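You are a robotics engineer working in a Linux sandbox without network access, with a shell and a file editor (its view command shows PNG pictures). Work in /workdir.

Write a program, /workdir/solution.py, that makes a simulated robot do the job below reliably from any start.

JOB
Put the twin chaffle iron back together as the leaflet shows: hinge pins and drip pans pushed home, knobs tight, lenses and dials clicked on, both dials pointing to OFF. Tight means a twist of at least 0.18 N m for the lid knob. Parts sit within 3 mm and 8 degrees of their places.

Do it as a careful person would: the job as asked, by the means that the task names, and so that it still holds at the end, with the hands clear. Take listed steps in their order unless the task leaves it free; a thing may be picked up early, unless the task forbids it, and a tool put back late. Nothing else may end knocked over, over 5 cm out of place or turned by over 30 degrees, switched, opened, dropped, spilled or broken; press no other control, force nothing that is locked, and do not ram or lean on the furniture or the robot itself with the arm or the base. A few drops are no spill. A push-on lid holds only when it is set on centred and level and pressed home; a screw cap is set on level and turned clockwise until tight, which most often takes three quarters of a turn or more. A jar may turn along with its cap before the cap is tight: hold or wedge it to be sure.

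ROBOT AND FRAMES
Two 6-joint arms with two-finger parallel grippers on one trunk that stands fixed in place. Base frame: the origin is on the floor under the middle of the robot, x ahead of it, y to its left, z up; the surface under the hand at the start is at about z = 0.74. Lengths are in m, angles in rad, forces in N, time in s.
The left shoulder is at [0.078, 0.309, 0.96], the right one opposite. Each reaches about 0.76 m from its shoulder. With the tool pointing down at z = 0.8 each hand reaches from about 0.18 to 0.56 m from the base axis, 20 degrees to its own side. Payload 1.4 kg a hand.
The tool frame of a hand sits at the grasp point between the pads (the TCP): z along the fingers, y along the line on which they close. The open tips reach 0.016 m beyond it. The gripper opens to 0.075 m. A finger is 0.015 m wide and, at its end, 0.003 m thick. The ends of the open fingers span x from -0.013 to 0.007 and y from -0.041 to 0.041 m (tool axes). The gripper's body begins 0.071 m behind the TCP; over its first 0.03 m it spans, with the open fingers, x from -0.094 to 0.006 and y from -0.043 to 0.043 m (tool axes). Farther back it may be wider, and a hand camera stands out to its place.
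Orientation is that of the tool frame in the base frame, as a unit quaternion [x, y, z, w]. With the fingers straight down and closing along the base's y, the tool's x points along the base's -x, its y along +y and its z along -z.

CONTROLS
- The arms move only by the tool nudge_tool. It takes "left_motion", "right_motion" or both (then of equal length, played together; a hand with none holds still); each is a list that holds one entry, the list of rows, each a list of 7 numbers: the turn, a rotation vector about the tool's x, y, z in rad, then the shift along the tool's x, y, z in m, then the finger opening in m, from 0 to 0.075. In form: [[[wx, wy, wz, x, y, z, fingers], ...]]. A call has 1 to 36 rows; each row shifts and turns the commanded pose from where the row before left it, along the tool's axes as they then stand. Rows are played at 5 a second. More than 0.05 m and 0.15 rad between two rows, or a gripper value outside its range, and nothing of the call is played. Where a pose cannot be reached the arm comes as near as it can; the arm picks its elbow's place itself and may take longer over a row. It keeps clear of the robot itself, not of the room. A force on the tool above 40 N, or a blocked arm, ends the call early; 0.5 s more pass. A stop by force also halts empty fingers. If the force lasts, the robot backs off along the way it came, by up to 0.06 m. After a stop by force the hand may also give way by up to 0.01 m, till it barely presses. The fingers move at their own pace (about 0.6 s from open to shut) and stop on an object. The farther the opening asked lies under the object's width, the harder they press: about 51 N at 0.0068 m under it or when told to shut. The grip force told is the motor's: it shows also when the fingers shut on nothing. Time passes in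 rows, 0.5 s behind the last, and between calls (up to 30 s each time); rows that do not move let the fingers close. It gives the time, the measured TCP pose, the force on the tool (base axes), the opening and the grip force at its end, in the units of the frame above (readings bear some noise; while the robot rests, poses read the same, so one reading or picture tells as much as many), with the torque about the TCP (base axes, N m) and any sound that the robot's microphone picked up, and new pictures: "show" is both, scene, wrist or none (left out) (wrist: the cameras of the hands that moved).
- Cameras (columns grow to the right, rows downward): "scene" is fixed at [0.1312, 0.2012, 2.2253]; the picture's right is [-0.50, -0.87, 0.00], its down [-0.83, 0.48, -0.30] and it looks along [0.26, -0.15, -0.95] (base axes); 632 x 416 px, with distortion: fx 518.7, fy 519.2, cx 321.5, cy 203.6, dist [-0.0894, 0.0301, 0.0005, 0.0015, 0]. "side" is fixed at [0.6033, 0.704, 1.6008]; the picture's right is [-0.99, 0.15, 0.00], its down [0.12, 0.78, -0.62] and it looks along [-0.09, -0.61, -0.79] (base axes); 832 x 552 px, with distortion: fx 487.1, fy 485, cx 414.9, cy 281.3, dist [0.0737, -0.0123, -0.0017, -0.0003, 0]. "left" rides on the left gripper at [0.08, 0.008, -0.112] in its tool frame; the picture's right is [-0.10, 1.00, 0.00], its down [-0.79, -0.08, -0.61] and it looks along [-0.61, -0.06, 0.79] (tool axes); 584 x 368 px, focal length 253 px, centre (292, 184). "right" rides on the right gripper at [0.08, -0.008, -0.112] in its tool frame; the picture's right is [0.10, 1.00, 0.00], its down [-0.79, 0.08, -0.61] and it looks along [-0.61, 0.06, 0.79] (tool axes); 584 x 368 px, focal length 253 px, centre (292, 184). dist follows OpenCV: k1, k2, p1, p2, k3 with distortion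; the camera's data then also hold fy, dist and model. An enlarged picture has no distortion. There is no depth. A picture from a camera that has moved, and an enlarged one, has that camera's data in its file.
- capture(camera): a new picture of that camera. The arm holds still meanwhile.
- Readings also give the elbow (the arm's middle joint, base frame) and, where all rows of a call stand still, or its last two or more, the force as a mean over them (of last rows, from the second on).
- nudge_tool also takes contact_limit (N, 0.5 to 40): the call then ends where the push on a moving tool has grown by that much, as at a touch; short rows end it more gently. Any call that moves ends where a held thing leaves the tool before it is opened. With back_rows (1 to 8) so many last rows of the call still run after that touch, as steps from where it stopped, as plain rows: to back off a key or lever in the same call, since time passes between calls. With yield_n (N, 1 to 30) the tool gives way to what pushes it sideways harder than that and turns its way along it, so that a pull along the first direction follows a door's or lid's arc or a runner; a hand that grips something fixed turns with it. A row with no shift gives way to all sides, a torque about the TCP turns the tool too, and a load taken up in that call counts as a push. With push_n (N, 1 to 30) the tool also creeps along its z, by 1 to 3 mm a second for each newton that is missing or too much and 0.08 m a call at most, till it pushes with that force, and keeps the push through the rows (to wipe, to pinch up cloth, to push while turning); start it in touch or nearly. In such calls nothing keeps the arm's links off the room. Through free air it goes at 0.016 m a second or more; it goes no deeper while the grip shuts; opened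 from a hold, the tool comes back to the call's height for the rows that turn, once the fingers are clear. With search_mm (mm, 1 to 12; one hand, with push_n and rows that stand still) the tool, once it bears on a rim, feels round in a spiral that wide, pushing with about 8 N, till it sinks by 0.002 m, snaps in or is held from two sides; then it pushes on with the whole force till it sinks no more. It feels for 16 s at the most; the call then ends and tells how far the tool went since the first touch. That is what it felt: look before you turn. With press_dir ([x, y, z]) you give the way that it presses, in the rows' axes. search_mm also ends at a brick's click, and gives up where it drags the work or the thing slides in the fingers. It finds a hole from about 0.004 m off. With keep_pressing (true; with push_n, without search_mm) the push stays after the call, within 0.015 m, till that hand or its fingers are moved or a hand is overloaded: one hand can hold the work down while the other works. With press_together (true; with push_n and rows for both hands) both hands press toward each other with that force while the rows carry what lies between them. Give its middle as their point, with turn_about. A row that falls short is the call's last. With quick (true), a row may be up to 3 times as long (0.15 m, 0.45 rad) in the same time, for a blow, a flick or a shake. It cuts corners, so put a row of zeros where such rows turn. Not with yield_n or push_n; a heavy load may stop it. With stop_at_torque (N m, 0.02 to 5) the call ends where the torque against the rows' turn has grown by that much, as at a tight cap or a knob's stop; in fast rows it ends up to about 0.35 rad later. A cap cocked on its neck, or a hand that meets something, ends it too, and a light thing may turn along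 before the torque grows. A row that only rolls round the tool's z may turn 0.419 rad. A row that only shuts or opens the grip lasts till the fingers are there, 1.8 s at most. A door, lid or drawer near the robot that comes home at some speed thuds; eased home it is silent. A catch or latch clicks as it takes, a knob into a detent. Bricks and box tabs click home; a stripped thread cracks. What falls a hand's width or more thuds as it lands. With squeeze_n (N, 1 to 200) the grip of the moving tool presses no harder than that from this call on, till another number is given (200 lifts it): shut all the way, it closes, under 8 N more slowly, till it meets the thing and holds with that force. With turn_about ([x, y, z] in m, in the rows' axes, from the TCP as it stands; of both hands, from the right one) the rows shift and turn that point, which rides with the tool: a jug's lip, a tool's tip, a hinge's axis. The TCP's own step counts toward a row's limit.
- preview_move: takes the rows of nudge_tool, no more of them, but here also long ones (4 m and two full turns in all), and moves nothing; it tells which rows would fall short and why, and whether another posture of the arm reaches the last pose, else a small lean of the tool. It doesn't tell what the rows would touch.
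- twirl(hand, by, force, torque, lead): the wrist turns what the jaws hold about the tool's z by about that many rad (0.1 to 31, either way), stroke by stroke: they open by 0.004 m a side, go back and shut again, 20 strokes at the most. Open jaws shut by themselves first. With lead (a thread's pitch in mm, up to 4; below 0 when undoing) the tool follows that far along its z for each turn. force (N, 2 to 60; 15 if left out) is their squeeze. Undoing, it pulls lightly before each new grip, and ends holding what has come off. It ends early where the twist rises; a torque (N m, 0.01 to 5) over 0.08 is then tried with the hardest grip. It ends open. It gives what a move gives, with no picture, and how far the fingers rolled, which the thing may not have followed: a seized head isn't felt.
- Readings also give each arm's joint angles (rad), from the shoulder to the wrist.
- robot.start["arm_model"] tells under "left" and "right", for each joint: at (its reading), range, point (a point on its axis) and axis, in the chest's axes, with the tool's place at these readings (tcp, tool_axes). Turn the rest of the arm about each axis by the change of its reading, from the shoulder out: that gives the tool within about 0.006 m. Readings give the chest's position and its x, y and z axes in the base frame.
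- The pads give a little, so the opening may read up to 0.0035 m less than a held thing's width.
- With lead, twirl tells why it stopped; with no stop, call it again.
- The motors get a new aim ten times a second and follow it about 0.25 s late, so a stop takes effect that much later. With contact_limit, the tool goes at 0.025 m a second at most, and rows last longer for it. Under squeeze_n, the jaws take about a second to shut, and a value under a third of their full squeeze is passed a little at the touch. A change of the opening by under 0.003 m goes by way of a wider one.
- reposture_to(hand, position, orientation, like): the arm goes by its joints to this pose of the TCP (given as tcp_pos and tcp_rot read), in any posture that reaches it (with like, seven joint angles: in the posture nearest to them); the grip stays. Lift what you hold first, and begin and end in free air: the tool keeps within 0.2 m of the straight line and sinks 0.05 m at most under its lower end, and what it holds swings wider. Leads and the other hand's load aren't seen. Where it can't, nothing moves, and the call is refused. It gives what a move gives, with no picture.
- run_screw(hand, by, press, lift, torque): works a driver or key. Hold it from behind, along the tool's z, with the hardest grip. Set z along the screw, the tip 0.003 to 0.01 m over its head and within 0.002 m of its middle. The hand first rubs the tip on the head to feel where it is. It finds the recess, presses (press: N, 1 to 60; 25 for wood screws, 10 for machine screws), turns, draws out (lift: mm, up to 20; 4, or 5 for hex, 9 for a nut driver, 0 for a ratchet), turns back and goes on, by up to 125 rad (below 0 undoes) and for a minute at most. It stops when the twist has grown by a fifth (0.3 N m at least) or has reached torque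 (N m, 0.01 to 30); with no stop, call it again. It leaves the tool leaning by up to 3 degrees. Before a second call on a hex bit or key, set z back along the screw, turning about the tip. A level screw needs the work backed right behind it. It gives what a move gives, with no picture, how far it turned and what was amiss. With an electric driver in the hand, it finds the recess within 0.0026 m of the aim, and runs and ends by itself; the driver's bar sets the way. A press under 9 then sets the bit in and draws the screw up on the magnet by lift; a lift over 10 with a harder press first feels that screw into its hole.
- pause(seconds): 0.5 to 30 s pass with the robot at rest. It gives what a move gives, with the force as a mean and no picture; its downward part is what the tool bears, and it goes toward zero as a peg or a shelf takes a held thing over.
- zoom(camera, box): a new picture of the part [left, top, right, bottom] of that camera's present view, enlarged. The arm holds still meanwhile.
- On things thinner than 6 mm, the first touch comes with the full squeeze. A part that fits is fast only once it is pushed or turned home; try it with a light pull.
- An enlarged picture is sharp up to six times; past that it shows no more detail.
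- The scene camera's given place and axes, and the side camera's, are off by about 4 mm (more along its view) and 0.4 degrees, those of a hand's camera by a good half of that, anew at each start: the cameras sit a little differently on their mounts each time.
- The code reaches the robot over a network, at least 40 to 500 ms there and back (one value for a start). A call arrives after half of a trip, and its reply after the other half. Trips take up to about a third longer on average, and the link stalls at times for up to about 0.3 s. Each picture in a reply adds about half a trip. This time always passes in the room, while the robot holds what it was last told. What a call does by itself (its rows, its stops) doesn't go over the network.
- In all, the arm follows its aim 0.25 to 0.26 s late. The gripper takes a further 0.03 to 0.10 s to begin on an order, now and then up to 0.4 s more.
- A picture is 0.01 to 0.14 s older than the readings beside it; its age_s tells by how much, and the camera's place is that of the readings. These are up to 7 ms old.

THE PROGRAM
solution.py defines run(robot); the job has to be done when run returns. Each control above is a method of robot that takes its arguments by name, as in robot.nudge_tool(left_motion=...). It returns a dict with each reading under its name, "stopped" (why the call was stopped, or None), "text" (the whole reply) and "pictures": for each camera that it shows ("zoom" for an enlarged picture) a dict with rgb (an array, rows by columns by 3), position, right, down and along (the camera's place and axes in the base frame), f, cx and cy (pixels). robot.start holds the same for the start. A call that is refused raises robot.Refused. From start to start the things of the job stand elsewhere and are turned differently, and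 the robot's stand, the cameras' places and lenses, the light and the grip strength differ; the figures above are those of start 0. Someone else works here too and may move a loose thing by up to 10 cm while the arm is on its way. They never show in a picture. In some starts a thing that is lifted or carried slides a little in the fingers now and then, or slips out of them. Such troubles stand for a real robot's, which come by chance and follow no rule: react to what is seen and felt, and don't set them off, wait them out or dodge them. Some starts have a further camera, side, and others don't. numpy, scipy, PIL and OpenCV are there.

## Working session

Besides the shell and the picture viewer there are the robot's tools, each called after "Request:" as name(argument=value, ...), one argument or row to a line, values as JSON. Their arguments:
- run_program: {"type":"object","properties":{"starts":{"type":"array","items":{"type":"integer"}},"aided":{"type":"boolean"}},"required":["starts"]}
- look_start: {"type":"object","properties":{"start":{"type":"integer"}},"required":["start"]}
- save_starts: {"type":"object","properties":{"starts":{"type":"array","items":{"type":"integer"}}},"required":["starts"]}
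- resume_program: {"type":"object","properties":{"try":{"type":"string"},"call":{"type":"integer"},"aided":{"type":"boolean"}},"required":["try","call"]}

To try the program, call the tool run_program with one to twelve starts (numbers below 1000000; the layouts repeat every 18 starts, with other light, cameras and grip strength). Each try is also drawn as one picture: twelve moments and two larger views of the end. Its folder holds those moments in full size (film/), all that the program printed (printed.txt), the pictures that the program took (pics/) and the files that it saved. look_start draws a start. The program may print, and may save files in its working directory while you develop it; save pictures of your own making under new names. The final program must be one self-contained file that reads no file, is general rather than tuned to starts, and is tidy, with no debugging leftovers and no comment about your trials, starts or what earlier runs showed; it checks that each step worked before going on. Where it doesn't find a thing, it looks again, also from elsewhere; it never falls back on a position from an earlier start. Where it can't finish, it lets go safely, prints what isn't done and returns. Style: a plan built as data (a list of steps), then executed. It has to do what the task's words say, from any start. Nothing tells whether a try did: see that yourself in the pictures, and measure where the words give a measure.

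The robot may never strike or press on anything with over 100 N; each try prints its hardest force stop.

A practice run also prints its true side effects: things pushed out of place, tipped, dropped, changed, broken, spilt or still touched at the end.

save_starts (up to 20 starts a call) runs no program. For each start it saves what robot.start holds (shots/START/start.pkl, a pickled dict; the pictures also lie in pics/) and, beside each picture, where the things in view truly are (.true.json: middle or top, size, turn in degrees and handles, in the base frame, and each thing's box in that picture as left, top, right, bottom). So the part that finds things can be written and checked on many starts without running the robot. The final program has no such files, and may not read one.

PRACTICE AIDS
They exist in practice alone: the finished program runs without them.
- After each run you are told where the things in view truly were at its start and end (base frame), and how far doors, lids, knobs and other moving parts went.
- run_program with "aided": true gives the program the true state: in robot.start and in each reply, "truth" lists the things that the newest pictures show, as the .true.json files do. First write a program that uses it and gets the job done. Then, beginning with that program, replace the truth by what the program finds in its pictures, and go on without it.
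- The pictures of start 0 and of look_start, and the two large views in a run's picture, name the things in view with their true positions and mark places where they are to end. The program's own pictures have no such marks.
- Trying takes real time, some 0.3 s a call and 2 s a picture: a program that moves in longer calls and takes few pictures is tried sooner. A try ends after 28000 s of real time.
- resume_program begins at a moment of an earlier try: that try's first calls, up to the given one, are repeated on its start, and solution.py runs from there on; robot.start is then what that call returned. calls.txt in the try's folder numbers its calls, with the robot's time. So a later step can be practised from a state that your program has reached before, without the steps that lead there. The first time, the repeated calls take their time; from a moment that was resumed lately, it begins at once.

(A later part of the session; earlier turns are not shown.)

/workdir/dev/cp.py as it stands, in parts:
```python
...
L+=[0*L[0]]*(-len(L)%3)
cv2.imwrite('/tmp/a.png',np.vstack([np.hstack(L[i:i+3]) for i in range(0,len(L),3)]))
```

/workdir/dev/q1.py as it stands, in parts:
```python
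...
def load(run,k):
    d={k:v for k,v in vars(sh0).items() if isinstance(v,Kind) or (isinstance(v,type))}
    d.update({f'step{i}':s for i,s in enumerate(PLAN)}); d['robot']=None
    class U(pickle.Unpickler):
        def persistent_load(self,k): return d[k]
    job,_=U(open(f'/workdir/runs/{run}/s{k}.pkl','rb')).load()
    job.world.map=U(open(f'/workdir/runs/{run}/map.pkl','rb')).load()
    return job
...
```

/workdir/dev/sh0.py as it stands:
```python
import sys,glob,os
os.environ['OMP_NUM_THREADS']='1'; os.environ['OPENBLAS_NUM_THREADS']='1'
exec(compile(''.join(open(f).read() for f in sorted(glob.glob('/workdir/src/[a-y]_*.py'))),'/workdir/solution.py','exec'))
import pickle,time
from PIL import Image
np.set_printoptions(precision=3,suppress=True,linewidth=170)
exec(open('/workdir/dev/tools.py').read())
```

Request:
run_program(
  starts=[27,28,29,30,31,32,33,34],
  aided=true,
)

```text
start 27: the program ran to its end; ended at 1469 s after 555 calls; force stops 0; side effects: none; picture: runs/034_start27/film.png
truly, at the start (base frame, m): twin chaffle iron base middle [0.526, -0.011, 0.781], turned -91.0 degrees; heating ring middle [0.334, 0.239, 0.744], turned -164.0 degrees; lower waffle plate middle [0.482, 0.237, 0.748], turned -78.0 degrees; upper waffle plate middle [0.384, 0.446, 0.764], turned 0.0 degrees; teal iron lid middle [0.527, 0.423, 0.755], turned -9.0 degrees; hinge pin middle [0.737, 0.243, 0.748], turned 48.0 degrees; drip pan middle [0.726, 0.352, 0.75], turned -163.0 degrees; heating ring middle [0.37, -0.267, 0.744], turned -73.0 degrees; lower waffle plate middle [0.504, -0.263, 0.748], turned -93.0 degrees; upper waffle plate middle [0.357, -0.481, 0.764], turned -12.0 degrees; yellow iron lid middle [0.581, -0.417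, 0.755], turned -98.0 degrees; hinge pin middle [0.671, -0.104, 0.748], turned -89.0 degrees; drip pan middle [0.745, -0.324, 0.75], turned 155.0 degrees; lid knob middle [0.312, 0.333, 0.75], turned 144.0 degrees; heat dial middle [0.374, -0.025, 0.749], turned 173.0 degrees; lamp lens middle [0.297, -0.124, 0.747], turned -83.0 degrees
truly, at the end (base frame, m): twin chaffle iron base middle [0.526, -0.011, 0.781], turned -91.0 degrees; heating ring middle [0.334, 0.239, 0.744], turned -164.0 degrees; lower waffle plate middle [0.482, 0.237, 0.748], turned -78.0 degrees; upper waffle plate middle [0.384, 0.446, 0.764], turned 0.0 degrees; teal iron lid middle [0.527, 0.423, 0.755], turned -9.0 degrees; hinge pin middle [0.737, 0.243, 0.748], turned 48.0 degrees; drip pan middle [0.726, 0.352, 0.75], turned -163.0 degrees; heating ring middle [0.367, -0.268, 0.744], turned -71.0 degrees; lower waffle plate middle [0.504, -0.263, 0.748], turned -93.0 degrees; upper waffle plate middle [0.357, -0.481, 0.764], turned -12.0 degrees; yellow iron lid middle [0.581, -0.417, 0.755], turned -98.0 degrees; hinge pin middle [0.671, -0.104, 0.748], turned -89.0 degrees; drip pan middle [0.745, -0.324, 0.75], turned 155.0 degrees; lid knob middle [0.312, 0.333, 0.75], turned 144.0 degrees; heat dial middle [0.374, -0.025, 0.749], turned 173.0 degrees; lamp lens middle [0.297, -0.124, 0.747], turned -83.0 degrees

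start 28: the program ran to its end; ended at 631 s after 225 calls; force stops 0; side effects: none; picture: runs/034_start28/film.png
truly, at the start (base frame, m): twin chaffle iron base middle [0.534, -0.12, 0.781], turned -90.0 degrees; heating ring middle [0.31, 0.195, 0.744], turned 54.0 degrees; lower waffle plate middle [0.462, 0.156, 0.748], turned -83.0 degrees; upper waffle plate middle [0.353, 0.324, 0.764], turned -169.0 degrees; teal iron lid middle [0.577, 0.351, 0.755], turned -105.0 degrees; hinge pin middle [0.386, 0.033, 0.748], turned -56.0 degrees; drip pan middle [0.674, 0.152, 0.75], turned 120.0 degrees; heating ring middle [0.291, -0.363, 0.744], turned 82.0 degrees; lower waffle plate middle [0.531, -0.378, 0.748], turned -89.0 degrees; upper waffle plate middle [0.391, -0.521, 0.764], turned 16.0 degrees; yellow iron lid middle [0.64, -0.568, 0.755], turned -5.0 degrees; hinge pin middle [0.692, -0.134, 0.748], turned 46.0 degrees; drip pan middle [0.678, -0.355, 0.75], turned -102.0 degrees; lid knob middle [0.362, -0.052, 0.75], turned -129.0 degrees; heat dial middle [0.315, 0.006, 0.749], turned 56.0 degrees; lamp lens middle [0.432, -0.362, 0.747], turned -83.0 degrees
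truly, at the end (base frame, m): twin chaffle iron base middle [0.534, -0.12, 0.781], turned -90.0 degrees; heating ring middle [0.31, 0.195, 0.744], turned 54.0 degrees; lower waffle plate middle [0.462, 0.156, 0.748], turned -83.0 degrees; upper waffle plate middle [0.353, 0.324, 0.764], turned -169.0 degrees; teal iron lid middle [0.577, 0.351, 0.755], turned -105.0 degrees; hinge pin middle [0.386, 0.033, 0.748], turned -56.0 degrees; drip pan middle [0.674, 0.152, 0.75], turned 120.0 degrees; heating ring middle [0.291, -0.363, 0.744], turned 82.0 degrees; lower waffle plate middle [0.531, -0.378, 0.748], turned -89.0 degrees; upper waffle plate middle [0.391, -0.521, 0.764], turned 16.0 degrees; yellow iron lid middle [0.64, -0.568, 0.755], turned -5.0 degrees; hinge pin middle [0.692, -0.134, 0.748], turned 46.0 degrees; drip pan middle [0.678, -0.355, 0.75], turned -102.0 degrees; lid knob middle [0.314, -0.276, 0.75], turned 105.0 degrees; heat dial middle [0.315, 0.006, 0.749], turned 56.0 degrees; lamp lens middle [0.432, -0.362, 0.747], turned -83.0 degrees

start 29: the program ran to its end; ended at 614 s after 270 calls; force stops 0; side effects: none; picture: runs/034_start29/film.png
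truly, at the start (base frame, m): twin chaffle iron base middle [0.534, -0.02, 0.781], turned -90.0 degrees; heating ring middle [0.542, 0.37, 0.744], turned 119.0 degrees; lower waffle plate middle [0.544, 0.201, 0.748], turned -93.0 degrees; upper waffle plate middle [0.389, 0.471, 0.764], turned -84.0 degrees; teal iron lid middle [0.694, 0.374, 0.755], turned -87.0 degrees; hinge pin middle [0.695, -0.095, 0.748], turned 131.0 degrees; drip pan middle [0.685, 0.227, 0.75], turned 9.0 degrees; heating ring middle [0.425, -0.372, 0.744], turned 163.0 degrees; lower waffle plate middle [0.472, -0.266, 0.748], turned -89.0 degrees; upper waffle plate middle [0.372, -0.477, 0.764], turned 89.0 degrees; yellow iron lid middle [0.647, -0.503, 0.755], turned -70.0 degrees; hinge pin middle [0.383, -0.138, 0.748], turned -65.0 degrees; drip pan middle [0.664, -0.249, 0.75], turned -178.0 degrees; lid knob middle [0.383, -0.006, 0.75], turned 18.0 degrees; heat dial middle [0.356, 0.333, 0.749], turned -177.0 degrees; lamp lens middle [0.317, -0.061, 0.747], turned -23.0 degrees
truly, at the end (base frame, m): twin chaffle iron base middle [0.534, -0.02, 0.781], turned -90.0 degrees; heating ring middle [0.542, 0.37, 0.744], turned 119.0 degrees; lower waffle plate middle [0.544, 0.201, 0.748], turned -93.0 degrees; upper waffle plate middle [0.389, 0.471, 0.764], turned -84.0 degrees; teal iron lid middle [0.694, 0.374, 0.755], turned -87.0 degrees; hinge pin middle [0.695, -0.095, 0.748], turned 131.0 degrees; drip pan middle [0.685, 0.227, 0.75], turned 9.0 degrees; heating ring middle [0.425, -0.372, 0.744], turned 163.0 degrees; lower waffle plate middle [0.472, -0.266, 0.748], turned -89.0 degrees; upper waffle plate middle [0.372, -0.477, 0.764], turned 89.0 degrees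; yellow iron lid middle [0.647, -0.503, 0.755], turned -70.0 degrees; hinge pin middle [0.383, -0.138, 0.748], turned -65.0 degrees; drip pan middle [0.664, -0.249, 0.75], turned -178.0 degrees; lid knob middle [0.383, -0.006, 0.75], turned 18.0 degrees; heat dial middle [0.379, 0.37, 0.749], turned 162.0 degrees; lamp lens middle [0.317, -0.061, 0.747], turned -23.0 degrees

start 30: the program ran to its end; ended at 378 s after 146 calls; force stops 0; side effects: none; picture: runs/034_start30/film.png
truly, at the start (base frame, m): twin chaffle iron base middle [0.534, -0.02, 0.781], turned -90.0 degrees; heating ring middle [0.375, 0.119, 0.744], turned 171.0 degrees; lower waffle plate middle [0.526, 0.216, 0.748], turned 93.0 degrees; upper waffle plate middle [0.408, 0.416, 0.764], turned 29.0 degrees; teal iron lid middle [0.638, 0.396, 0.755], turned 151.0 degrees; hinge pin middle [0.342, 0.209, 0.748], turned 158.0 degrees; drip pan middle [0.79, 0.266, 0.75], turned 76.0 degrees; heating ring middle [0.318, -0.282, 0.744], turned 73.0 degrees; lower waffle plate middle [0.471, -0.274, 0.748], turned -3.0 degrees; upper waffle plate middle [0.382, -0.441, 0.764], turned -119.0 degrees; yellow iron lid middle [0.705, -0.462, 0.755], turned 16.0 degrees; hinge pin middle [0.69, -0.208, 0.748], turned -129.0 degrees; drip pan middle [0.657, -0.316, 0.75], turned -87.0 degrees; lid knob middle [0.302, -0.135, 0.75], turned -135.0 degrees; heat dial middle [0.372, 0.025, 0.749], turned -104.0 degrees; lamp lens middle [0.343, -0.06, 0.747], turned 80.0 degrees
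truly, at the end (base frame, m): twin chaffle iron base middle [0.534, -0.02, 0.781], turned -90.0 degrees; heating ring middle [0.375, 0.119, 0.744], turned 171.0 degrees; lower waffle plate middle [0.526, 0.216, 0.748], turned 93.0 degrees; upper waffle plate middle [0.408, 0.416, 0.764], turned 29.0 degrees; teal iron lid middle [0.638, 0.396, 0.755], turned 151.0 degrees; hinge pin middle [0.342, 0.209, 0.748], turned 158.0 degrees; drip pan middle [0.79, 0.266, 0.75], turned 76.0 degrees; heating ring middle [0.318, -0.282, 0.744], turned 73.0 degrees; lower waffle plate middle [0.43, -0.244, 0.748], turned -153.0 degrees; upper waffle plate middle [0.382, -0.441, 0.764], turned -119.0 degrees; yellow iron lid middle [0.705, -0.462, 0.755], turned 16.0 degrees; hinge pin middle [0.69, -0.208, 0.748], turned -129.0 degrees; drip pan middle [0.657, -0.316, 0.75], turned -87.0 degrees; lid knob middle [0.302, -0.135, 0.75], turned -135.0 degrees; heat dial middle [0.372, 0.025, 0.749], turned -104.0 degrees; lamp lens middle [0.332, -0.057, 0.748], turned 76.0 degrees

start 31: the program ran to its end; ended at 220 s after 90 calls; force stops 2, the hardest at 40 N; side effects: none; picture: runs/034_start31/film.png
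truly, at the start (base frame, m): twin chaffle iron base middle [0.527, 0.068, 0.781], turned -89.0 degrees; heating ring middle [0.361, 0.255, 0.744], turned 178.0 degrees; lower waffle plate middle [0.544, 0.337, 0.748], turned -5.0 degrees; upper waffle plate middle [0.312, 0.531, 0.764], turned 2.0 degrees; teal iron lid middle [0.518, 0.522, 0.755], turned -153.0 degrees; hinge pin middle [0.767, 0.393, 0.748], turned -89.0 degrees; drip pan middle [0.693, 0.268, 0.75], turned -177.0 degrees; heating ring middle [0.366, -0.124, 0.744], turned 177.0 degrees; lower waffle plate middle [0.571, -0.162, 0.748], turned -84.0 degrees; upper waffle plate middle [0.417, -0.397, 0.764], turned -11.0 degrees; yellow iron lid middle [0.561, -0.399, 0.755], turned -2.0 degrees; hinge pin middle [0.688, -0.001, 0.748], turned 140.0 degrees; drip pan middle [0.724, -0.256, 0.75], turned 136.0 degrees; lid knob middle [0.369, -0.041, 0.75], turned 69.0 degrees; heat dial middle [0.328, 0.174, 0.749], turned -158.0 degrees; lamp lens middle [0.386, 0.423, 0.747], turned -170.0 degrees
truly, at the end (base frame, m): twin chaffle iron base middle [0.527, 0.068, 0.781], turned -89.0 degrees; heating ring middle [0.361, 0.255, 0.744], turned 178.0 degrees; lower waffle plate middle [0.544, 0.337, 0.748], turned -5.0 degrees; upper waffle plate middle [0.312, 0.531, 0.764], turned 2.0 degrees; teal iron lid middle [0.512, 0.522, 0.755], turned -159.0 degrees; hinge pin middle [0.767, 0.393, 0.748], turned -89.0 degrees; drip pan middle [0.693, 0.268, 0.75], turned -177.0 degrees; heating ring middle [0.366, -0.124, 0.744], turned 177.0 degrees; lower waffle plate middle [0.571, -0.162, 0.748], turned -84.0 degrees; upper waffle plate middle [0.417, -0.397, 0.764], turned -11.0 degrees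; yellow iron lid middle [0.561, -0.399, 0.755], turned -2.0 degrees; hinge pin middle [0.688, -0.001, 0.748], turned 140.0 degrees; drip pan middle [0.724, -0.256, 0.75], turned 136.0 degrees; lid knob middle [0.369, -0.041, 0.75], turned 69.0 degrees; heat dial middle [0.328, 0.174, 0.749], turned -158.0 degrees; lamp lens middle [0.386, 0.423, 0.747], turned -170.0 degrees

start 32: the program crashed; ended at 83 s after 37 calls; force stops 0; side effects: none; picture: runs/034_start32/film.png
truly, at the start (base frame, m): twin chaffle iron base middle [0.577, -0.172, 0.781], turned 4.0 degrees; heating ring middle [0.363, 0.102, 0.744], turned -120.0 degrees; lower waffle plate middle [0.498, 0.176, 0.748], turned -79.0 degrees; upper waffle plate middle [0.384, 0.345, 0.764], turned 66.0 degrees; teal iron lid middle [0.706, 0.241, 0.755], turned -26.0 degrees; hinge pin middle [0.499, 0.053, 0.748], turned -41.0 degrees; drip pan middle [0.644, 0.007, 0.75], turned 115.0 degrees; heating ring middle [0.352, -0.328, 0.744], turned 127.0 degrees; lower waffle plate middle [0.492, -0.41, 0.748], turned -92.0 degrees; upper waffle plate middle [0.343, -0.541, 0.764], turned -91.0 degrees; yellow iron lid middle [0.569, -0.598, 0.755], turned 138.0 degrees; hinge pin middle [0.659, -0.36, 0.748], turned 119.0 degrees; drip pan middle [0.761, -0.432, 0.75], turned -161.0 degrees; lid knob middle [0.304, -0.111, 0.75], turned -135.0 degrees; heat dial middle [0.429, 0.016, 0.749], turned 12.0 degrees; lamp lens middle [0.476, -0.002, 0.747], turned 17.0 degrees
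truly, at the end (base frame, m): twin chaffle iron base middle [0.577, -0.172, 0.781], turned 4.0 degrees; heating ring middle [0.363, 0.102, 0.744], turned -120.0 degrees; lower waffle plate middle [0.498, 0.176, 0.748], turned -79.0 degrees; upper waffle plate middle [0.384, 0.345, 0.764], turned 66.0 degrees; teal iron lid middle [0.706, 0.241, 0.755], turned -26.0 degrees; hinge pin middle [0.499, 0.053, 0.748], turned -41.0 degrees; drip pan middle [0.644, 0.007, 0.75], turned 115.0 degrees; heating ring middle [0.352, -0.328, 0.744], turned 127.0 degrees; lower waffle plate middle [0.492, -0.41, 0.748], turned -92.0 degrees; upper waffle plate middle [0.343, -0.541, 0.764], turned -91.0 degrees; yellow iron lid middle [0.569, -0.598, 0.755], turned 138.0 degrees; hinge pin middle [0.659, -0.36, 0.748], turned 119.0 degrees; drip pan middle [0.761, -0.432, 0.75], turned -161.0 degrees; lid knob middle [0.304, -0.111, 0.75], turned -135.0 degrees; heat dial middle [0.429, 0.016, 0.749], turned 12.0 degrees; lamp lens middle [0.476, -0.002, 0.747], turned 17.0 degrees
Traceback (most recent call last):
  File "solution.py", line 2959, in run
    job.pick(move); job.set_down(move.hand, move.stopover)
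    ~~~~~~~~^^^^^^
  File "solution.py", line 2333, in pick
    hand, thing, grips = move.hand, move.thing, move.grips or move.thing.kind.grips
                         ^^^^^^^^^
AttributeError: 'NoneType' object has no attribute 'hand'

start 33: the program ran to its end; ended at 229 s after 93 calls; force stops 0; side effects: none; picture: runs/034_start33/film.png
truly, at the start (base frame, m): twin chaffle iron base middle [0.533, 0.016, 0.781], turned -92.0 degrees; heating ring middle [0.324, 0.288, 0.744], turned -162.0 degrees; lower waffle plate middle [0.479, 0.268, 0.748], turned -93.0 degrees; upper waffle plate middle [0.423, 0.431, 0.764], turned 139.0 degrees; teal iron lid middle [0.722, 0.438, 0.755], turned 123.0 degrees; hinge pin middle [0.688, -0.011, 0.748], turned 57.0 degrees; drip pan middle [0.658, 0.289, 0.75], turned -102.0 degrees; heating ring middle [0.325, -0.216, 0.744], turned 23.0 degrees; lower waffle plate middle [0.451, -0.226, 0.748], turned -89.0 degrees; upper waffle plate middle [0.379, -0.374, 0.764], turned 23.0 degrees; yellow iron lid middle [0.573, -0.383, 0.755], turned 80.0 degrees; hinge pin middle [0.701, -0.347, 0.748], turned -47.0 degrees; drip pan middle [0.709, -0.237, 0.75], turned -95.0 degrees; lid knob middle [0.3, 0.171, 0.75], turned 32.0 degrees; heat dial middle [0.392, 0.038, 0.749], turned 178.0 degrees; lamp lens middle [0.291, 0.113, 0.747], turned 62.0 degrees
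truly, at the end (base frame, m): twin chaffle iron base middle [0.533, 0.016, 0.781], turned -92.0 degrees; heating ring middle [0.324, 0.288, 0.744], turned -162.0 degrees; lower waffle plate middle [0.479, 0.268, 0.748], turned -93.0 degrees; upper waffle plate middle [0.469, 0.497, 0.764], turned -55.0 degrees; teal iron lid middle [0.722, 0.438, 0.755], turned 123.0 degrees; hinge pin middle [0.688, -0.011, 0.748], turned 57.0 degrees; drip pan middle [0.658, 0.289, 0.75], turned -102.0 degrees; heating ring middle [0.325, -0.216, 0.744], turned 23.0 degrees; lower waffle plate middle [0.451, -0.226, 0.748], turned -89.0 degrees; upper waffle plate middle [0.379, -0.374, 0.764], turned 23.0 degrees; yellow iron lid middle [0.573, -0.383, 0.755], turned 80.0 degrees; hinge pin middle [0.701, -0.347, 0.748], turned -47.0 degrees; drip pan middle [0.709, -0.237, 0.75], turned -95.0 degrees; lid knob middle [0.3, 0.171, 0.75], turned 32.0 degrees; heat dial middle [0.392, 0.038, 0.749], turned 178.0 degrees; lamp lens middle [0.291, 0.113, 0.747], turned 62.0 degrees

start 34: the program ran to its end; ended at 132 s after 57 calls; force stops 0; side effects: none; picture: runs/034_start34/film.png
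truly, at the start (base frame, m): twin chaffle iron base middle [0.55, -0.011, 0.781], turned -90.0 degrees; heating ring middle [0.339, 0.255, 0.744], turned 77.0 degrees; lower waffle plate middle [0.481, 0.214, 0.748], turned -83.0 degrees; upper waffle plate middle [0.42, 0.44, 0.764], turned 178.0 degrees; teal iron lid middle [0.695, 0.411, 0.755], turned -98.0 degrees; hinge pin middle [0.619, 0.221, 0.748], turned -113.0 degrees; drip pan middle [0.71, 0.261, 0.75], turned -6.0 degrees; heating ring middle [0.299, -0.096, 0.744], turned -95.0 degrees; lower waffle plate middle [0.479, -0.276, 0.748], turned -96.0 degrees; upper waffle plate middle [0.377, -0.469, 0.764], turned -97.0 degrees; yellow iron lid middle [0.567, -0.445, 0.755], turned -107.0 degrees; hinge pin middle [0.368, -0.108, 0.748], turned 101.0 degrees; drip pan middle [0.625, -0.27, 0.75], turned -78.0 degrees; lid knob middle [0.386, 0.084, 0.75], turned 159.0 degrees; heat dial middle [0.438, 0.338, 0.749], turned 108.0 degrees; lamp lens middle [0.336, 0.18, 0.747], turned 168.0 degrees
truly, at the end (base frame, m): twin chaffle iron base middle [0.55, -0.011, 0.781], turned -90.0 degrees; heating ring middle [0.341, 0.342, 0.744], turned 82.0 degrees; lower waffle plate middle [0.481, 0.214, 0.748], turned -83.0 degrees; upper waffle plate middle [0.42, 0.44, 0.764], turned 178.0 degrees; teal iron lid middle [0.695, 0.411, 0.755], turned -98.0 degrees; hinge pin middle [0.619, 0.221, 0.748], turned -113.0 degrees; drip pan middle [0.71, 0.261, 0.75], turned -6.0 degrees; heating ring middle [0.299, -0.096, 0.744], turned -95.0 degrees; lower waffle plate middle [0.479, -0.276, 0.748], turned -96.0 degrees; upper waffle plate middle [0.377, -0.469, 0.764], turned -97.0 degrees; yellow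 iron lid middle [0.567, -0.445, 0.755], turned -107.0 degrees; hinge pin middle [0.368, -0.108, 0.748], turned 101.0 degrees; drip pan middle [0.625, -0.27, 0.75], turned -78.0 degrees; lid knob middle [0.386, 0.084, 0.75], turned 159.0 degrees; heat dial middle [0.438, 0.338, 0.749], turned 108.0 degrees; lamp lens middle [0.336, 0.18, 0.747], turned 168.0 degrees
```

```bash
cd /workdir; for s in 27 28 29 30; do echo "#### $s"; grep -vE '^    (look|true)|weight|survey|STATE' runs/034_start$s/log.txt | cut -c1-190 | head -60; done
```

```text
#### 27
== FLIP LENS
MOVE t=97 flip LENS ('right', 58.4, [0.348, -0.171], 'grip', 3548, 'tilt', 50, ([0.38, -0.21], 95))
  stray lamp lens scene 0.8036418 [ 388.  -233.3  740. ]
 fall #5 lamp lens merit=1.32 agreed=1 rel [-136. -221.    9.] tilt 88
 fall #6 lamp lens merit=1.21 agreed=2 rel [-136. -221.    9.] tilt 86
  tell lamp lens 0.5 34
  TRACED lamp lens rel [-136. -221.    9.] tilt 94 yaw -149 t=209 cpu=78
MOVE t=209 flip LENS ('right', 29.2, [0.39, -0.24], 'grip', 4148, 'tilt', 110, ([0.38, -0.2], 155))
  stray lamp lens scene 0.80380446 [ 410.3 -182.5  740. ]
 fall #11 lamp lens merit=1.23 agreed=1 rel [-113. -169.    8.] tilt 84
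 fall #12 lamp lens merit=1.18 agreed=2 rel [-113. -169.    8.] tilt 87
  tell lamp lens 0.47 40
  TRACED lamp lens rel [-113. -169.    8.] tilt 93 yaw -141 t=333 cpu=140
== RIGHT LENS
MOVE t=358 aside lamp lens ('right', 29.5, [0.41, -0.189], 'grip', 762, 'tilt', 75, ([0.38, -0.2], 30))
  stray lamp lens scene 0.81430924 [ 384.1 -189.7  740. ]
 fall #17 lamp lens merit=1.30 agreed=1 rel [-142. -178.    8.] tilt 13
 fall #18 lamp lens merit=1.16 agreed=2 rel [-142. -178.    8.] tilt 14
  tell lamp lens 0.73 50
  TRACED lamp lens rel [-142. -178.    8.] tilt 166 yaw 65 t=482 cpu=193
MOVE t=506 aside lamp lens ('right', 48.4, [0.382, -0.191], 'grip', 4488, 'tilt', 120, ([0.38, -0.19], 75))
  stray lamp lens scene 0.8042919 [ 388.  -215.3  740. ]
 fall #23 lamp lens merit=1.22 agreed=1 rel [-138. -204.    9.] tilt 13
 fall #24 lamp lens merit=1.07 agreed=2 rel [-139. -204.    6.] tilt 15
  tell lamp lens 0.74 50
  TRACED lamp lens rel [-139. -204.    6.] tilt 165 yaw -73 t=636 cpu=242
MOVE t=658 aside lamp lens ('right', 51.7, [0.385, -0.217], 'grip', 1464, 'tilt', 120, ([0.36, -0.19], 75))
  stray lamp lens scene 0.8456417 [ 356.6 -207.3  740. ]
 fall #29 lamp lens merit=1.30 agreed=1 rel [-168. -194.    8.] tilt 89
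 fall #30 lamp lens merit=1.28 agreed=2 rel [-168. -195.    7.] tilt 86
  tell lamp lens 0.48 42
  TRACED lamp lens rel [-168. -195.    7.] tilt 86 yaw -18 t=778 cpu=289
MOVE t=801 aside lamp lens ('right', 21.0, [0.352, -0.202], 'grip', 4558, 'tilt', 55, ([0.36, -0.2], 10))
  stray lamp lens scene 0.8658 [ 356.2 -198.5  740. ]
 fall #35 lamp lens merit=1.26 agreed=1 rel [-169. -186.    8.] tilt 16
 fall #36 lamp lens merit=1.23 agreed=2 rel [-170. -186.    6.] tilt 6
  tell lamp lens 0.35 62
  TRACED lamp lens rel [-170. -186.    6.] tilt 174 yaw -31 t=928 cpu=344
MOVE t=951 aside lamp lens ('right', 58.2, [0.354, -0.199], 'grip', 886, 'tilt', 125, ([0.38, -0.19], 80))
  stray lamp lens scene 0.7643949 [ 404.6 -257.1  740. ]
 fall #41 lamp lens merit=1.35 agreed=1 rel [-122. -245.   12.] tilt 101
 fall #42 lamp lens merit=1.21 agreed=2 rel [-121. -246.   12.] tilt 91
  tell lamp lens 0.6 46
  TRACED lamp lens rel [-121. -246.   12.] tilt 91 yaw 50 t=1079 cpu=392
MOVE t=1103 aside lamp lens ('right', 24.9, [0.395, -0.259], 'grip', 4565, 'tilt', 70, ([0.42, -0.3], 25))
  stray lamp lens scene 0.8961094 [ 423.2 -297.3  740. ]
 fall #47 lamp lens merit=1.26 agreed=1 rel [-103. -287.    7.] tilt 17
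 fall #48 lamp lens merit=1.29 agreed=2 rel [-102. -286.    7.] tilt 3
  tell lamp lens 0.42 62
  TRACED lamp lens rel [-102. -286.    7.] tilt 177 yaw 106 t=1236 cpu=454
MOVE t=1257 aside lamp lens ('right', 59.7, [0.421, -0.299], 'grip', 4914, 'tilt', 135, ([0.42, -0.36], 95))
  stray lamp lens scene 0.8499625 [ 417.9 -346.9  740. ]
 fall #53 lamp lens merit=1.14 agreed=1 rel [-106. -334.   11.] tilt 85
 fall #54 lamp lens merit=1.17 agreed=2 rel [-106. -334.    8.] tilt 85
  tell lamp lens 0.89 34
  TRACED lamp lens rel [-106. -334.    8.] tilt 85 yaw 14 t=1364 cpu=498
MOVE t=1385 aside lamp lens ('right', 18.1, [0.415, -0.341], 'grip', 584, 'tilt', 50, ([0.42, -0.32], 0))
== RESULT LENS True [('lamp lens', 0)] t=1458 cpu=511
END t=1458 cpu=511
#### 28
== FLIP KNOB
MOVE t=95 flip KNOB ('left', 52.4, [0.365, -0.056], 'grip', 1063, 'tilt', 45, ([0.28, -0.11], 95))
  stray lid knob scene 0.8035112 [ 281.1 -102.1  740. ]
 fall #5 lid knob merit=1.17 agreed=1 rel [-257.   21.   14.] tilt 88
 fall #6 lid knob merit=1.21 agreed=2 rel [-257.   21.   14.] tilt 88
  tell lid knob 0.04 42
  TRACED lid knob rel [-257.   21.   14.] tilt 88 yaw 149 t=228 cpu=79
MOVE t=228 flip KNOB ('right', 16.4, [0.282, -0.113], 'grip', 1751, 'tilt', 125, ([0.3, -0.12], 170))
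  stray lid knob scene 0.97150755 [ 298.2 -128.6  740. ]
 fall #11 lid knob merit=1.21 agreed=1 rel [-242.   -5.    9.] tilt 1
 fall #12 lid knob merit=1.27 agreed=2 rel [-241.   -5.   10.] tilt 1
  tell lid knob 0.64 62
  TRACED lid knob rel [-241.   -5.   10.] tilt 179 yaw -25 t=374 cpu=140
== RIGHT KNOB
  TRUTH-ODD lid knob [0.294, -0.124, 0.75] yaw -149.0 tilt 180
MOVE t=402 aside lid knob ('right', 53.5, [0.296, -0.129], 'grip', 739, 'tilt', 135, ([0.29, -0.25], 90))
   TEXT the right forearm leant on something, up to 12 N
   TEXT the right forearm leant on something, up to 12 N
   TEXT the right forearm leant on something, up to 12 N
   TEXT the right forearm leant on something, up to 17 N
   TEXT the right forearm leant on something, up to 17 N
   TEXT the right forearm leant on something, up to 17 N
  stray lid knob scene 0.86012673 [ 342.1 -209.8  740. ]
 fall #17 lid knob merit=1.26 agreed=1 rel [-196.  -85.   16.] tilt 95
 fall #18 lid knob merit=1.33 agreed=2 rel [-196.  -85.   13.] tilt 84
  tell lid knob 0.77 40
  TRACED lid knob rel [-196.  -85.   13.] tilt 84 yaw 127 t=524 cpu=201
  TRUTH-ODD lid knob [0.338, -0.204, 0.755] yaw 159.0 tilt 85
MOVE t=550 aside lid knob ('right', 10.7, [0.34, -0.218], 'grip', 668, 'tilt', 50, ([0.32, -0.27], 0))
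 load #21 lid knob seen=0.29 n=246 shows=None d [ 3.9 -1.1 -0.3  1.3 -0.9 -0.7] sd [0.1 0.1 0.8]
  wide 0.26 0.5 [ 6.6 -0.6 -1.6  1.3 -0.5 -5.5]
== RESULT KNOB True [('lid knob', 0)] t=621 cpu=213
END t=621 cpu=213
#### 29
== FLIP DIAL
MOVE t=83 flip DIAL ('left', 51.5, [0.357, 0.337], 'grip', 3115, 'tilt', 45, ([0.36, 0.33], 90))
  stray heat dial scene 0.8371607 [357.7 325.3 740. ]
 fall #5 heat dial merit=1.40 agreed=1 rel [-173.  341.   16.] tilt 89
 fall #6 heat dial merit=1.38 agreed=2 rel [-173.  341.   15.] tilt 90
  tell heat dial 0.71 44
  TRACED heat dial rel [-173.  341.   15.] tilt 90 yaw 10 t=187 cpu=90
MOVE t=187 flip DIAL ('left', 16.7, [0.36, 0.333], 'grip', 3868, 'tilt', 130, ([0.36, 0.33], 175))
  stray heat dial scene 0.9499877 [362.6 327.8 740. ]
 fall #11 heat dial merit=1.38 agreed=1 rel [-174.  345.   10.] tilt 16
 fall #12 heat dial merit=1.24 agreed=2 rel [-175.  344.    9.] tilt 2
  tell heat dial 0.79 62
  TRACED heat dial rel [-175.  344.    9.] tilt 178 yaw -15 t=295 cpu=156
== RIGHT DIAL
  TRUTH-ODD heat dial [0.359, 0.322, 0.749] yaw -56.0 tilt 180
MOVE t=320 aside heat dial ('left', 52.0, [0.36, 0.327], 'grip', 3332, 'tilt', 130, ([0.36, 0.32], 85))
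  stray heat dial scene 0.9503223 [383.9 354.2 740. ]
 fall #17 heat dial merit=1.33 agreed=1 rel [-154.  373.    8.] tilt 4
 fall #18 heat dial merit=1.21 agreed=2 rel [-154.  373.    8.] tilt 1
  tell heat dial 0.91 62
  TRACED heat dial rel [-154.  373.    8.] tilt 179 yaw 130 t=416 cpu=210
  TRUTH-ODD heat dial [0.38, 0.351, 0.749] yaw -118.0 tilt 180
MOVE t=437 aside heat dial ('left', 53.7, [0.381, 0.356], 'grip', 4626, 'tilt', 135, ([0.4, 0.37], 90))
  stray heat dial scene 0.85228145 [392.9 372.4 740. ]
 fall #23 heat dial merit=1.33 agreed=1 rel [-139.  387.   17.] tilt 89
 fall #24 heat dial merit=1.35 agreed=2 rel [-139.  388.   16.] tilt 88
  tell heat dial 0.94 32
  TRACED heat dial rel [-139.  388.   16.] tilt 92 yaw 34 t=534 cpu=261
  TRUTH-ODD heat dial [0.395, 0.367, 0.755] yaw -169.0 tilt 90
MOVE t=553 aside heat dial ('left', 9.2, [0.394, 0.38], 'grip', 541, 'tilt', 45, ([0.38, 0.38], 0))
  TRUTH-ODD hinge pin [0.695, -0.095, 0.748] yaw 131.0 tilt 0
  TRUTH-ODD heat dial [0.379, 0.37, 0.749] yaw 162.0 tilt 180
== RESULT DIAL True [('heat dial', 180)] t=609 cpu=272
END t=609 cpu=272
#### 30
== FLIP LOWER
MOVE t=85 flip LOWER ('right', 39.1, [0.473, -0.259], 'grip', 89, 'tilt', 40, ([0.45, -0.29], 125))
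   TEXT the right forearm leant on something, up to 14 N
   TEXT the right forearm leant on something, up to 17 N
   TEXT the right forearm leant on something, up to 19 N
   TEXT the right forearm leant on something, up to 20 N
   TEXT the right forearm leant on something, up to 20 N
   TEXT the right forearm leant on something, up to 18 N
  stray lower plate scene 0.9202248 [ 428.2 -248.5  740. ]
 fall #5 lower plate merit=1.16 agreed=1 rel [ -98. -210.    6.] tilt 177
 fall #6 lower plate merit=1.19 agreed=2 rel [-117. -209.    5.] tilt 177
  tell lower plate 0.52 50
  TRACED lower plate rel [-117. -209.    5.] tilt 177 yaw 24 t=186 cpu=152
== RIGHT LOWER
  TRUTH-ODD lower waffle plate [0.418, -0.23, 0.747] yaw 29.0 tilt 177
MOVE t=226 aside lower plate ('right', 38.1, [0.428, -0.248], 'grip', 162, 'tilt', 135, ([0.44, -0.28], 50))
   TEXT the right forearm leant on something, up to 20 N
   TEXT the right forearm leant on something, up to 13 N
   TEXT the right forearm leant on something, up to 11 N
   TEXT the right forearm leant on something, up to 16 N
   TEXT the right forearm leant on something, up to 14 N
   TEXT the right forearm leant on something, up to 12 N
  stray lower plate scene 0.9259388 [ 437.1 -262.2  740. ]
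 fall #11 lower plate merit=1.38 agreed=1 rel [-102. -222.    9.] tilt 1
 fall #12 lower plate merit=1.39 agreed=2 rel [-106. -224.    8.] tilt 0
  tell lower plate 0.86 54
  TRACED lower plate rel [-106. -224.    8.] tilt 0 yaw -153 t=333 cpu=261
  TRUTH-ODD lamp lens [0.332, -0.057, 0.748] yaw 76.0 tilt 87
== RESULT LOWER True [('lower waffle plate', 0), ('lower waffle plate', 0)] t=372 cpu=266
END t=372 cpu=266
```

```bash
cd /workdir && python3 - <<'EOF'
import cv2,numpy as np
def g(r,n):
    im=cv2.imread(f'runs/034_start{r}/o/{n:03d}.jpg'); w=im.shape[1]//2
    im=im[:,w:]; cv2.putText(im,f'{r} #{n}',(5,20),0,0.7,(255,255,255),2); return cv2.resize(im,(438,276))
import pickle
def raw(r,n):
    d=pickle.load(open(f'runs/034_start{r}/f/{n:03d}.pkl','rb')); im=d['views'][-1][0][...,::-1].copy(); cv2.putText(im,f'{r} #{n}',(5,20),0,0.7,(255,255,255),2); return cv2.resize(im,(438,276))
rows=[[raw(27,n) for n in (6,12,18,24)],[raw(27,n) for n in (30,36,42,48)],[raw(27,54),raw(29,6),raw(29,12),raw(29,24)]]
cv2.imwrite('/tmp/a.png',np.vstack([np.hstack(r) for r in rows]))
EOF
for s in 31 33 34; do echo "#### $s"; grep -vE '^    (look|true)|weight|survey|STATE' runs/034_start$s/log.txt | cut -c1-230 | head -30; done
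```

```text
#### 31
== FLIP TEAL
MOVE t=84 flip TEAL ('left', 44.9, [0.514, 0.514], 'grip', 5414, 'tilt', 35, ([0.51, 0.49], 120))
    follow l t=111 n=8 err [ 28.8   6.5 -17.7   1.9  -9.7   0.1] lag [0. 0. 0. 0. 0. 0.] F [ 8.  1. -1.] w=31.5 stopped in row 5 (left hand): the force on the tool passed its limit at 40 N (the readings are from after the stop); t
  SETBACK flip the left arm was stopped: stopped in row 5 (left hand): the force on the tool passed its limit at 40 N (the readings are from after the stop); the commanded pose is now the measured one t=111 call=43
== RIGHT TEAL
    follow l t=114 n=59 err [ 467.6  -63.6 -218.    33.5   -7.2   44.8] lag [0. 0. 0. 0. 0. 0.] F [ 8.  1. -1.] w=31.5 stopped in row 9 (left hand): the force on the tool passed its limit at 40 N (the readings are from after the s
  SETBACK right the left arm was stopped: stopped in row 9 (left hand): the force on the tool passed its limit at 40 N (the readings are from after the stop); the commanded pose is now the measured one t=114 call=44
  stray teal lid scene 0.92459244 [509.4 514.5 740. ]
 fall #2 teal lid merit=1.31 agreed=1 rel [-15. 452.  17.] tilt 1
 fall #3 teal lid merit=1.26 agreed=2 rel [-14. 453.  15.] tilt 0
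  TRACED teal lid rel [-14. 453.  15.] tilt 0 yaw -159 t=171 cpu=126
== RESULT TEAL True [('teal iron lid', 0)] t=208 cpu=135
END t=208 cpu=136
#### 33
== FLIP UPPER
MOVE t=84 flip UPPER ('left', 46.1, [0.432, 0.446], 'grip', 2972, 'tilt', 50, ([0.43, 0.44], 110))
  stray upper plate scene 0.9307761 [445.6 438.6 740. ]
 fall #5 upper plate merit=1.39 agreed=1 rel [-80. 424.  23.] tilt 0
 fall #6 upper plate merit=1.28 agreed=2 rel [-80. 423.  24.] tilt 0
  TRACED upper plate rel [-80. 423.  24.] tilt 0 yaw -53 t=180 cpu=124
MOVE t=180 flip UPPER ('left', 44.2, [0.444, 0.439], 'grip', 956, 'tilt', 50, ([0.43, 0.44], 115))
 sight #7 upper plate seen=0.11 n=843 shows=None d [ 4.3  9.7  0.4  0.  -0.1  0.2] sd [0.3 0.1 0.1]
  SETBACK flip the upper plate is not where it was t=213 call=79
== RIGHT UPPER
== RESULT UPPER True [('upper waffle plate', 0), ('upper waffle plate', 0)] t=223 cpu=131
END t=223 cpu=131
#### 34
== FLIP RING
MOVE t=86 flip RING ('left', 68.4, [0.338, 0.255], 'grip', 2528, 'tilt', 20, ([0.34, 0.25], 75))
 sight #2 heating ring seen=0.05 n=456 shows=None d [-0.3  0.8 -0.   0.   0.   0. ] sd [0.3 0.3 0.4]
  SETBACK flip the heating ring is not where it was t=113 call=44
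== RIGHT RING
== RESULT RING True [('heating ring', 0), ('heating ring', 0)] t=125 cpu=24
END t=125 cpu=24
```

View /tmp/a.png

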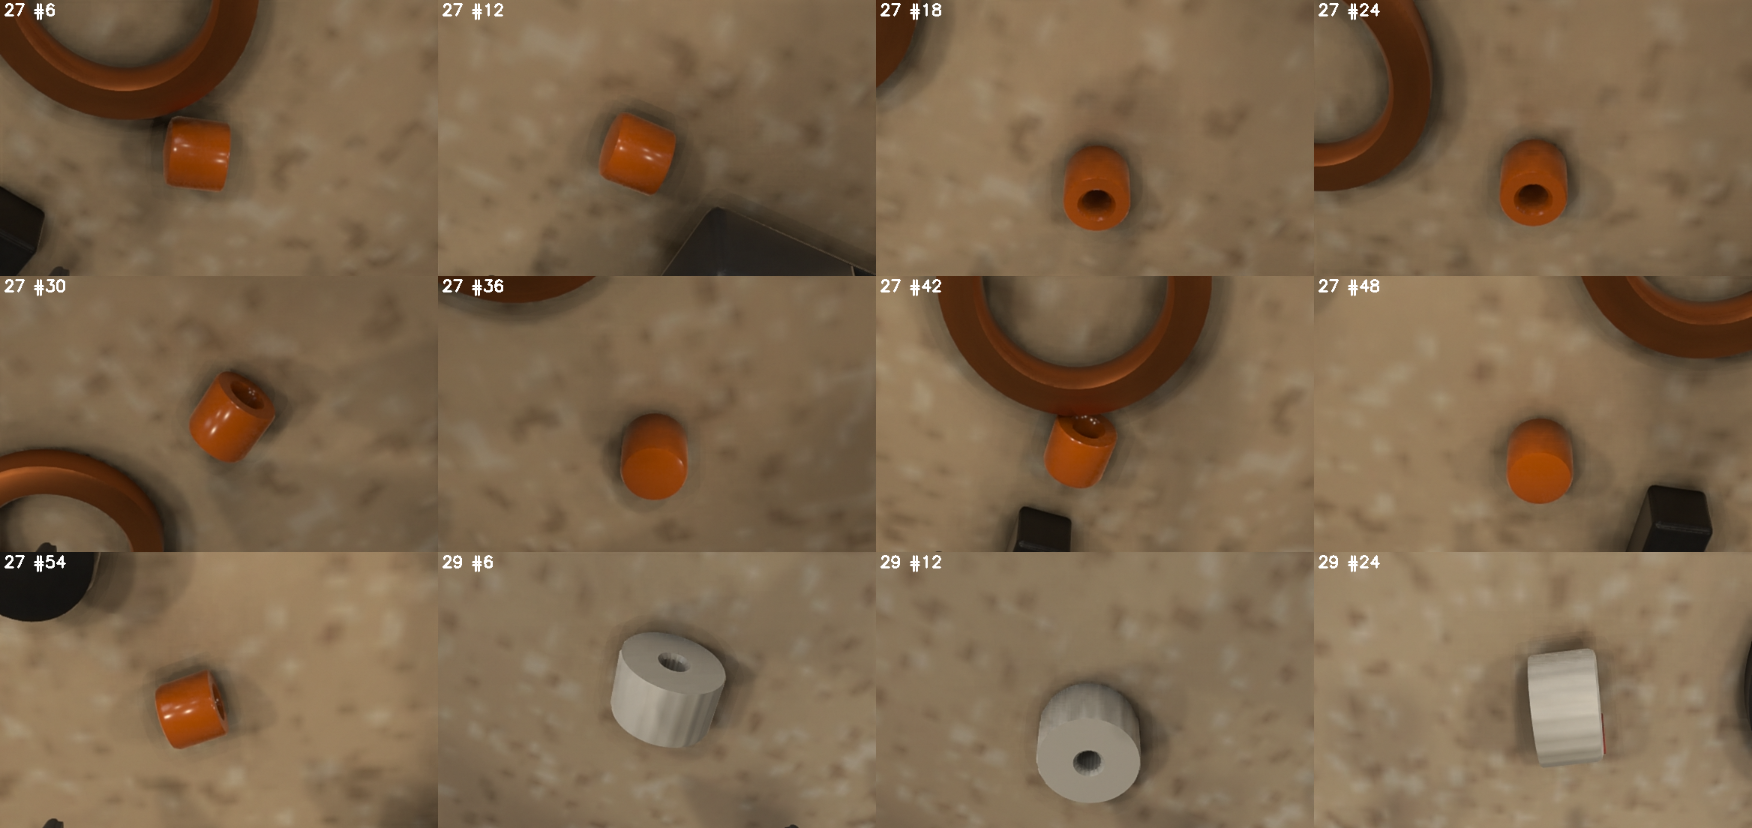

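```bash
cd /workdir && ls runs/034_start30 runs/034_start30/film; sed -n 38,52p runs/034_start30/calls.txt | cut -c1-200; grep -l "leant" runs/03[0-3]*/log.txt | head -20; grep -h "leant" runs/03[0-3]*/log.txt | sed 's/up to.*//' | sort | uniq -c
```

```text
runs/034_start30:
calls.txt
f
film
film.png
log.txt
map.pkl
o
pics
printed.txt
s1.pkl
solution.py

runs/034_start30/film:
00_0s.png
01_25s.png
02_43s.png
03_73s.png
04_91s.png
05_112s.png
06_138s.png
07_186s.png
08_232s.png
09_292s.png
10_372s.png
11_378s.png
38 91.4 s capture
39 92.2 s zoom
40 94.4 s nudge_tool
41 94.6 s capture
42 95.0 s zoom
43 97.7 s nudge_tool
44 99.0 s nudge_tool
45 100.2 s nudge_tool
46 101.2 s nudge_tool
47 101.3 s capture
48 101.8 s zoom
49 103.8 s nudge_tool
50 112.3 s nudge_tool
51 113.6 s nudge_tool
52 113.7 s capture
```

View /workdir/runs/034_start30/film.png

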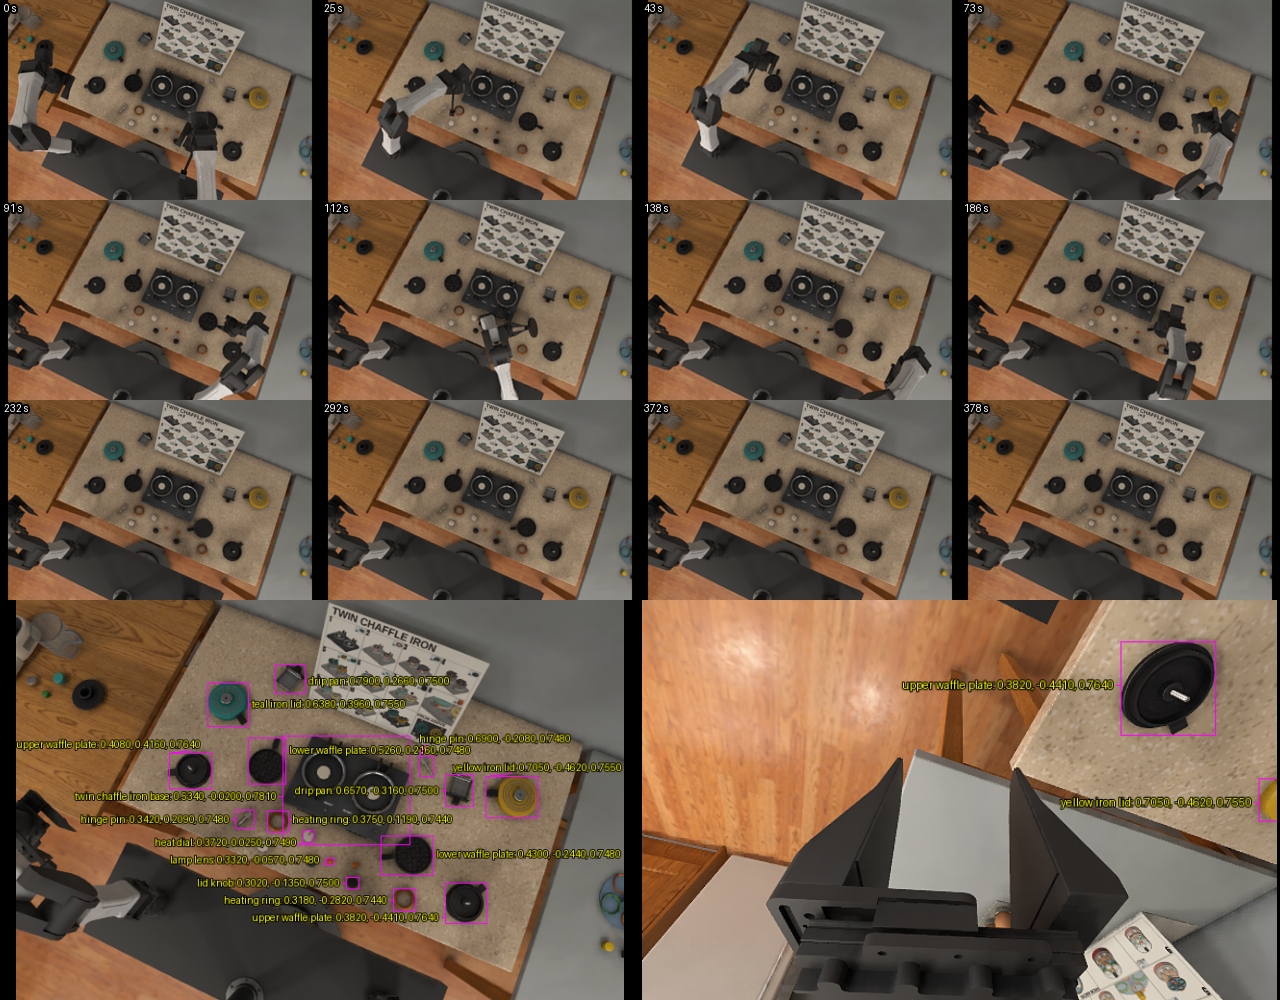

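```bash
cd /workdir && cat dev/q1.py | head -30; ls runs/034_start30/pics | head -70 | tr '\n' ' '; cat runs/034_start30/pics/*051*.json 2>/dev/null | head -c 600
```

```text
from sh0 import *
import sh0, builtins
sh0.note=lambda *a:None
def load(run,k):
    d={k:v for k,v in vars(sh0).items() if isinstance(v,Kind) or (isinstance(v,type))}
    d.update({f'step{i}':s for i,s in enumerate(PLAN)}); d['robot']=None
    class U(pickle.Unpickler):
        def persistent_load(self,k): return d[k]
    job,_=U(open(f'/workdir/runs/{run}/s{k}.pkl','rb')).load()
    job.world.map=U(open(f'/workdir/runs/{run}/map.pkl','rb')).load()
    return job
if __name__=='__main__':
    J=load('031_start4',16); P=J.planner; st=PLAN[14]; print(st)
    for h in J.hands:
        g=st.kind.grips; tools=J.world.base.pose@st.seat@g.poses
        room=h.calibration.room(tools); c=P.best_seat_costs(h,st,J.world.solids())
        i=np.argsort(c)[:8]; print(h.name,i,c[i],room[i], J.world.gaps(tools[i],hand_balls(0.036),J.world.solids())*1e3)
000_left.json 000_left.png 000_right.json 000_right.png 000_scene.json 000_scene.png 000_side.json 000_side.png 003_scene.json 003_scene.png 004_zoom.json 004_zoom.png 005_zoom.json 005_zoom.png 006_zoom.json 006_zoom.png 007_zoom.json 007_zoom.png 008_zoom.json 008_zoom.png 009_zoom.json 009_zoom.png 010_zoom.json 010_zoom.png 011_zoom.json 011_zoom.png 012_zoom.json 012_zoom.png 015_zoom.json 015_zoom.png 016_left.json 016_left.png 019_left.json 019_left.png 022_left.json 022_left.png 025_left.json 025_left.png 028_left.json 028_left.png 034_zoom.json 034_zoom.png 035_right.json 035_right.png 038_right.json 038_right.png 041_right.json 041_right.png 044_right.json 044_right.png 047_right.json 047_right.png 050_right.json 050_right.png 051_zoom.json 051_zoom.png 053_right.json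 053_right.png 054_zoom.json 054_zoom.png 060_right.json 060_right.png 061_zoom.json 061_zoom.png 067_right.json 067_right.png 068_zoom.json 068_zoom.png 080_zoom.json 080_zoom.png {"position": [0.477, -0.4695, 0.8508], "right": [-0.9864, -0.0864, -0.1394], "down": [-0.1543, 0.2017, 0.9672], "along": [-0.0554, 0.9756, -0.2122], "f": 608.5, "cx": 302.8, "cy": 432.9, "age_s": 0.038}
```

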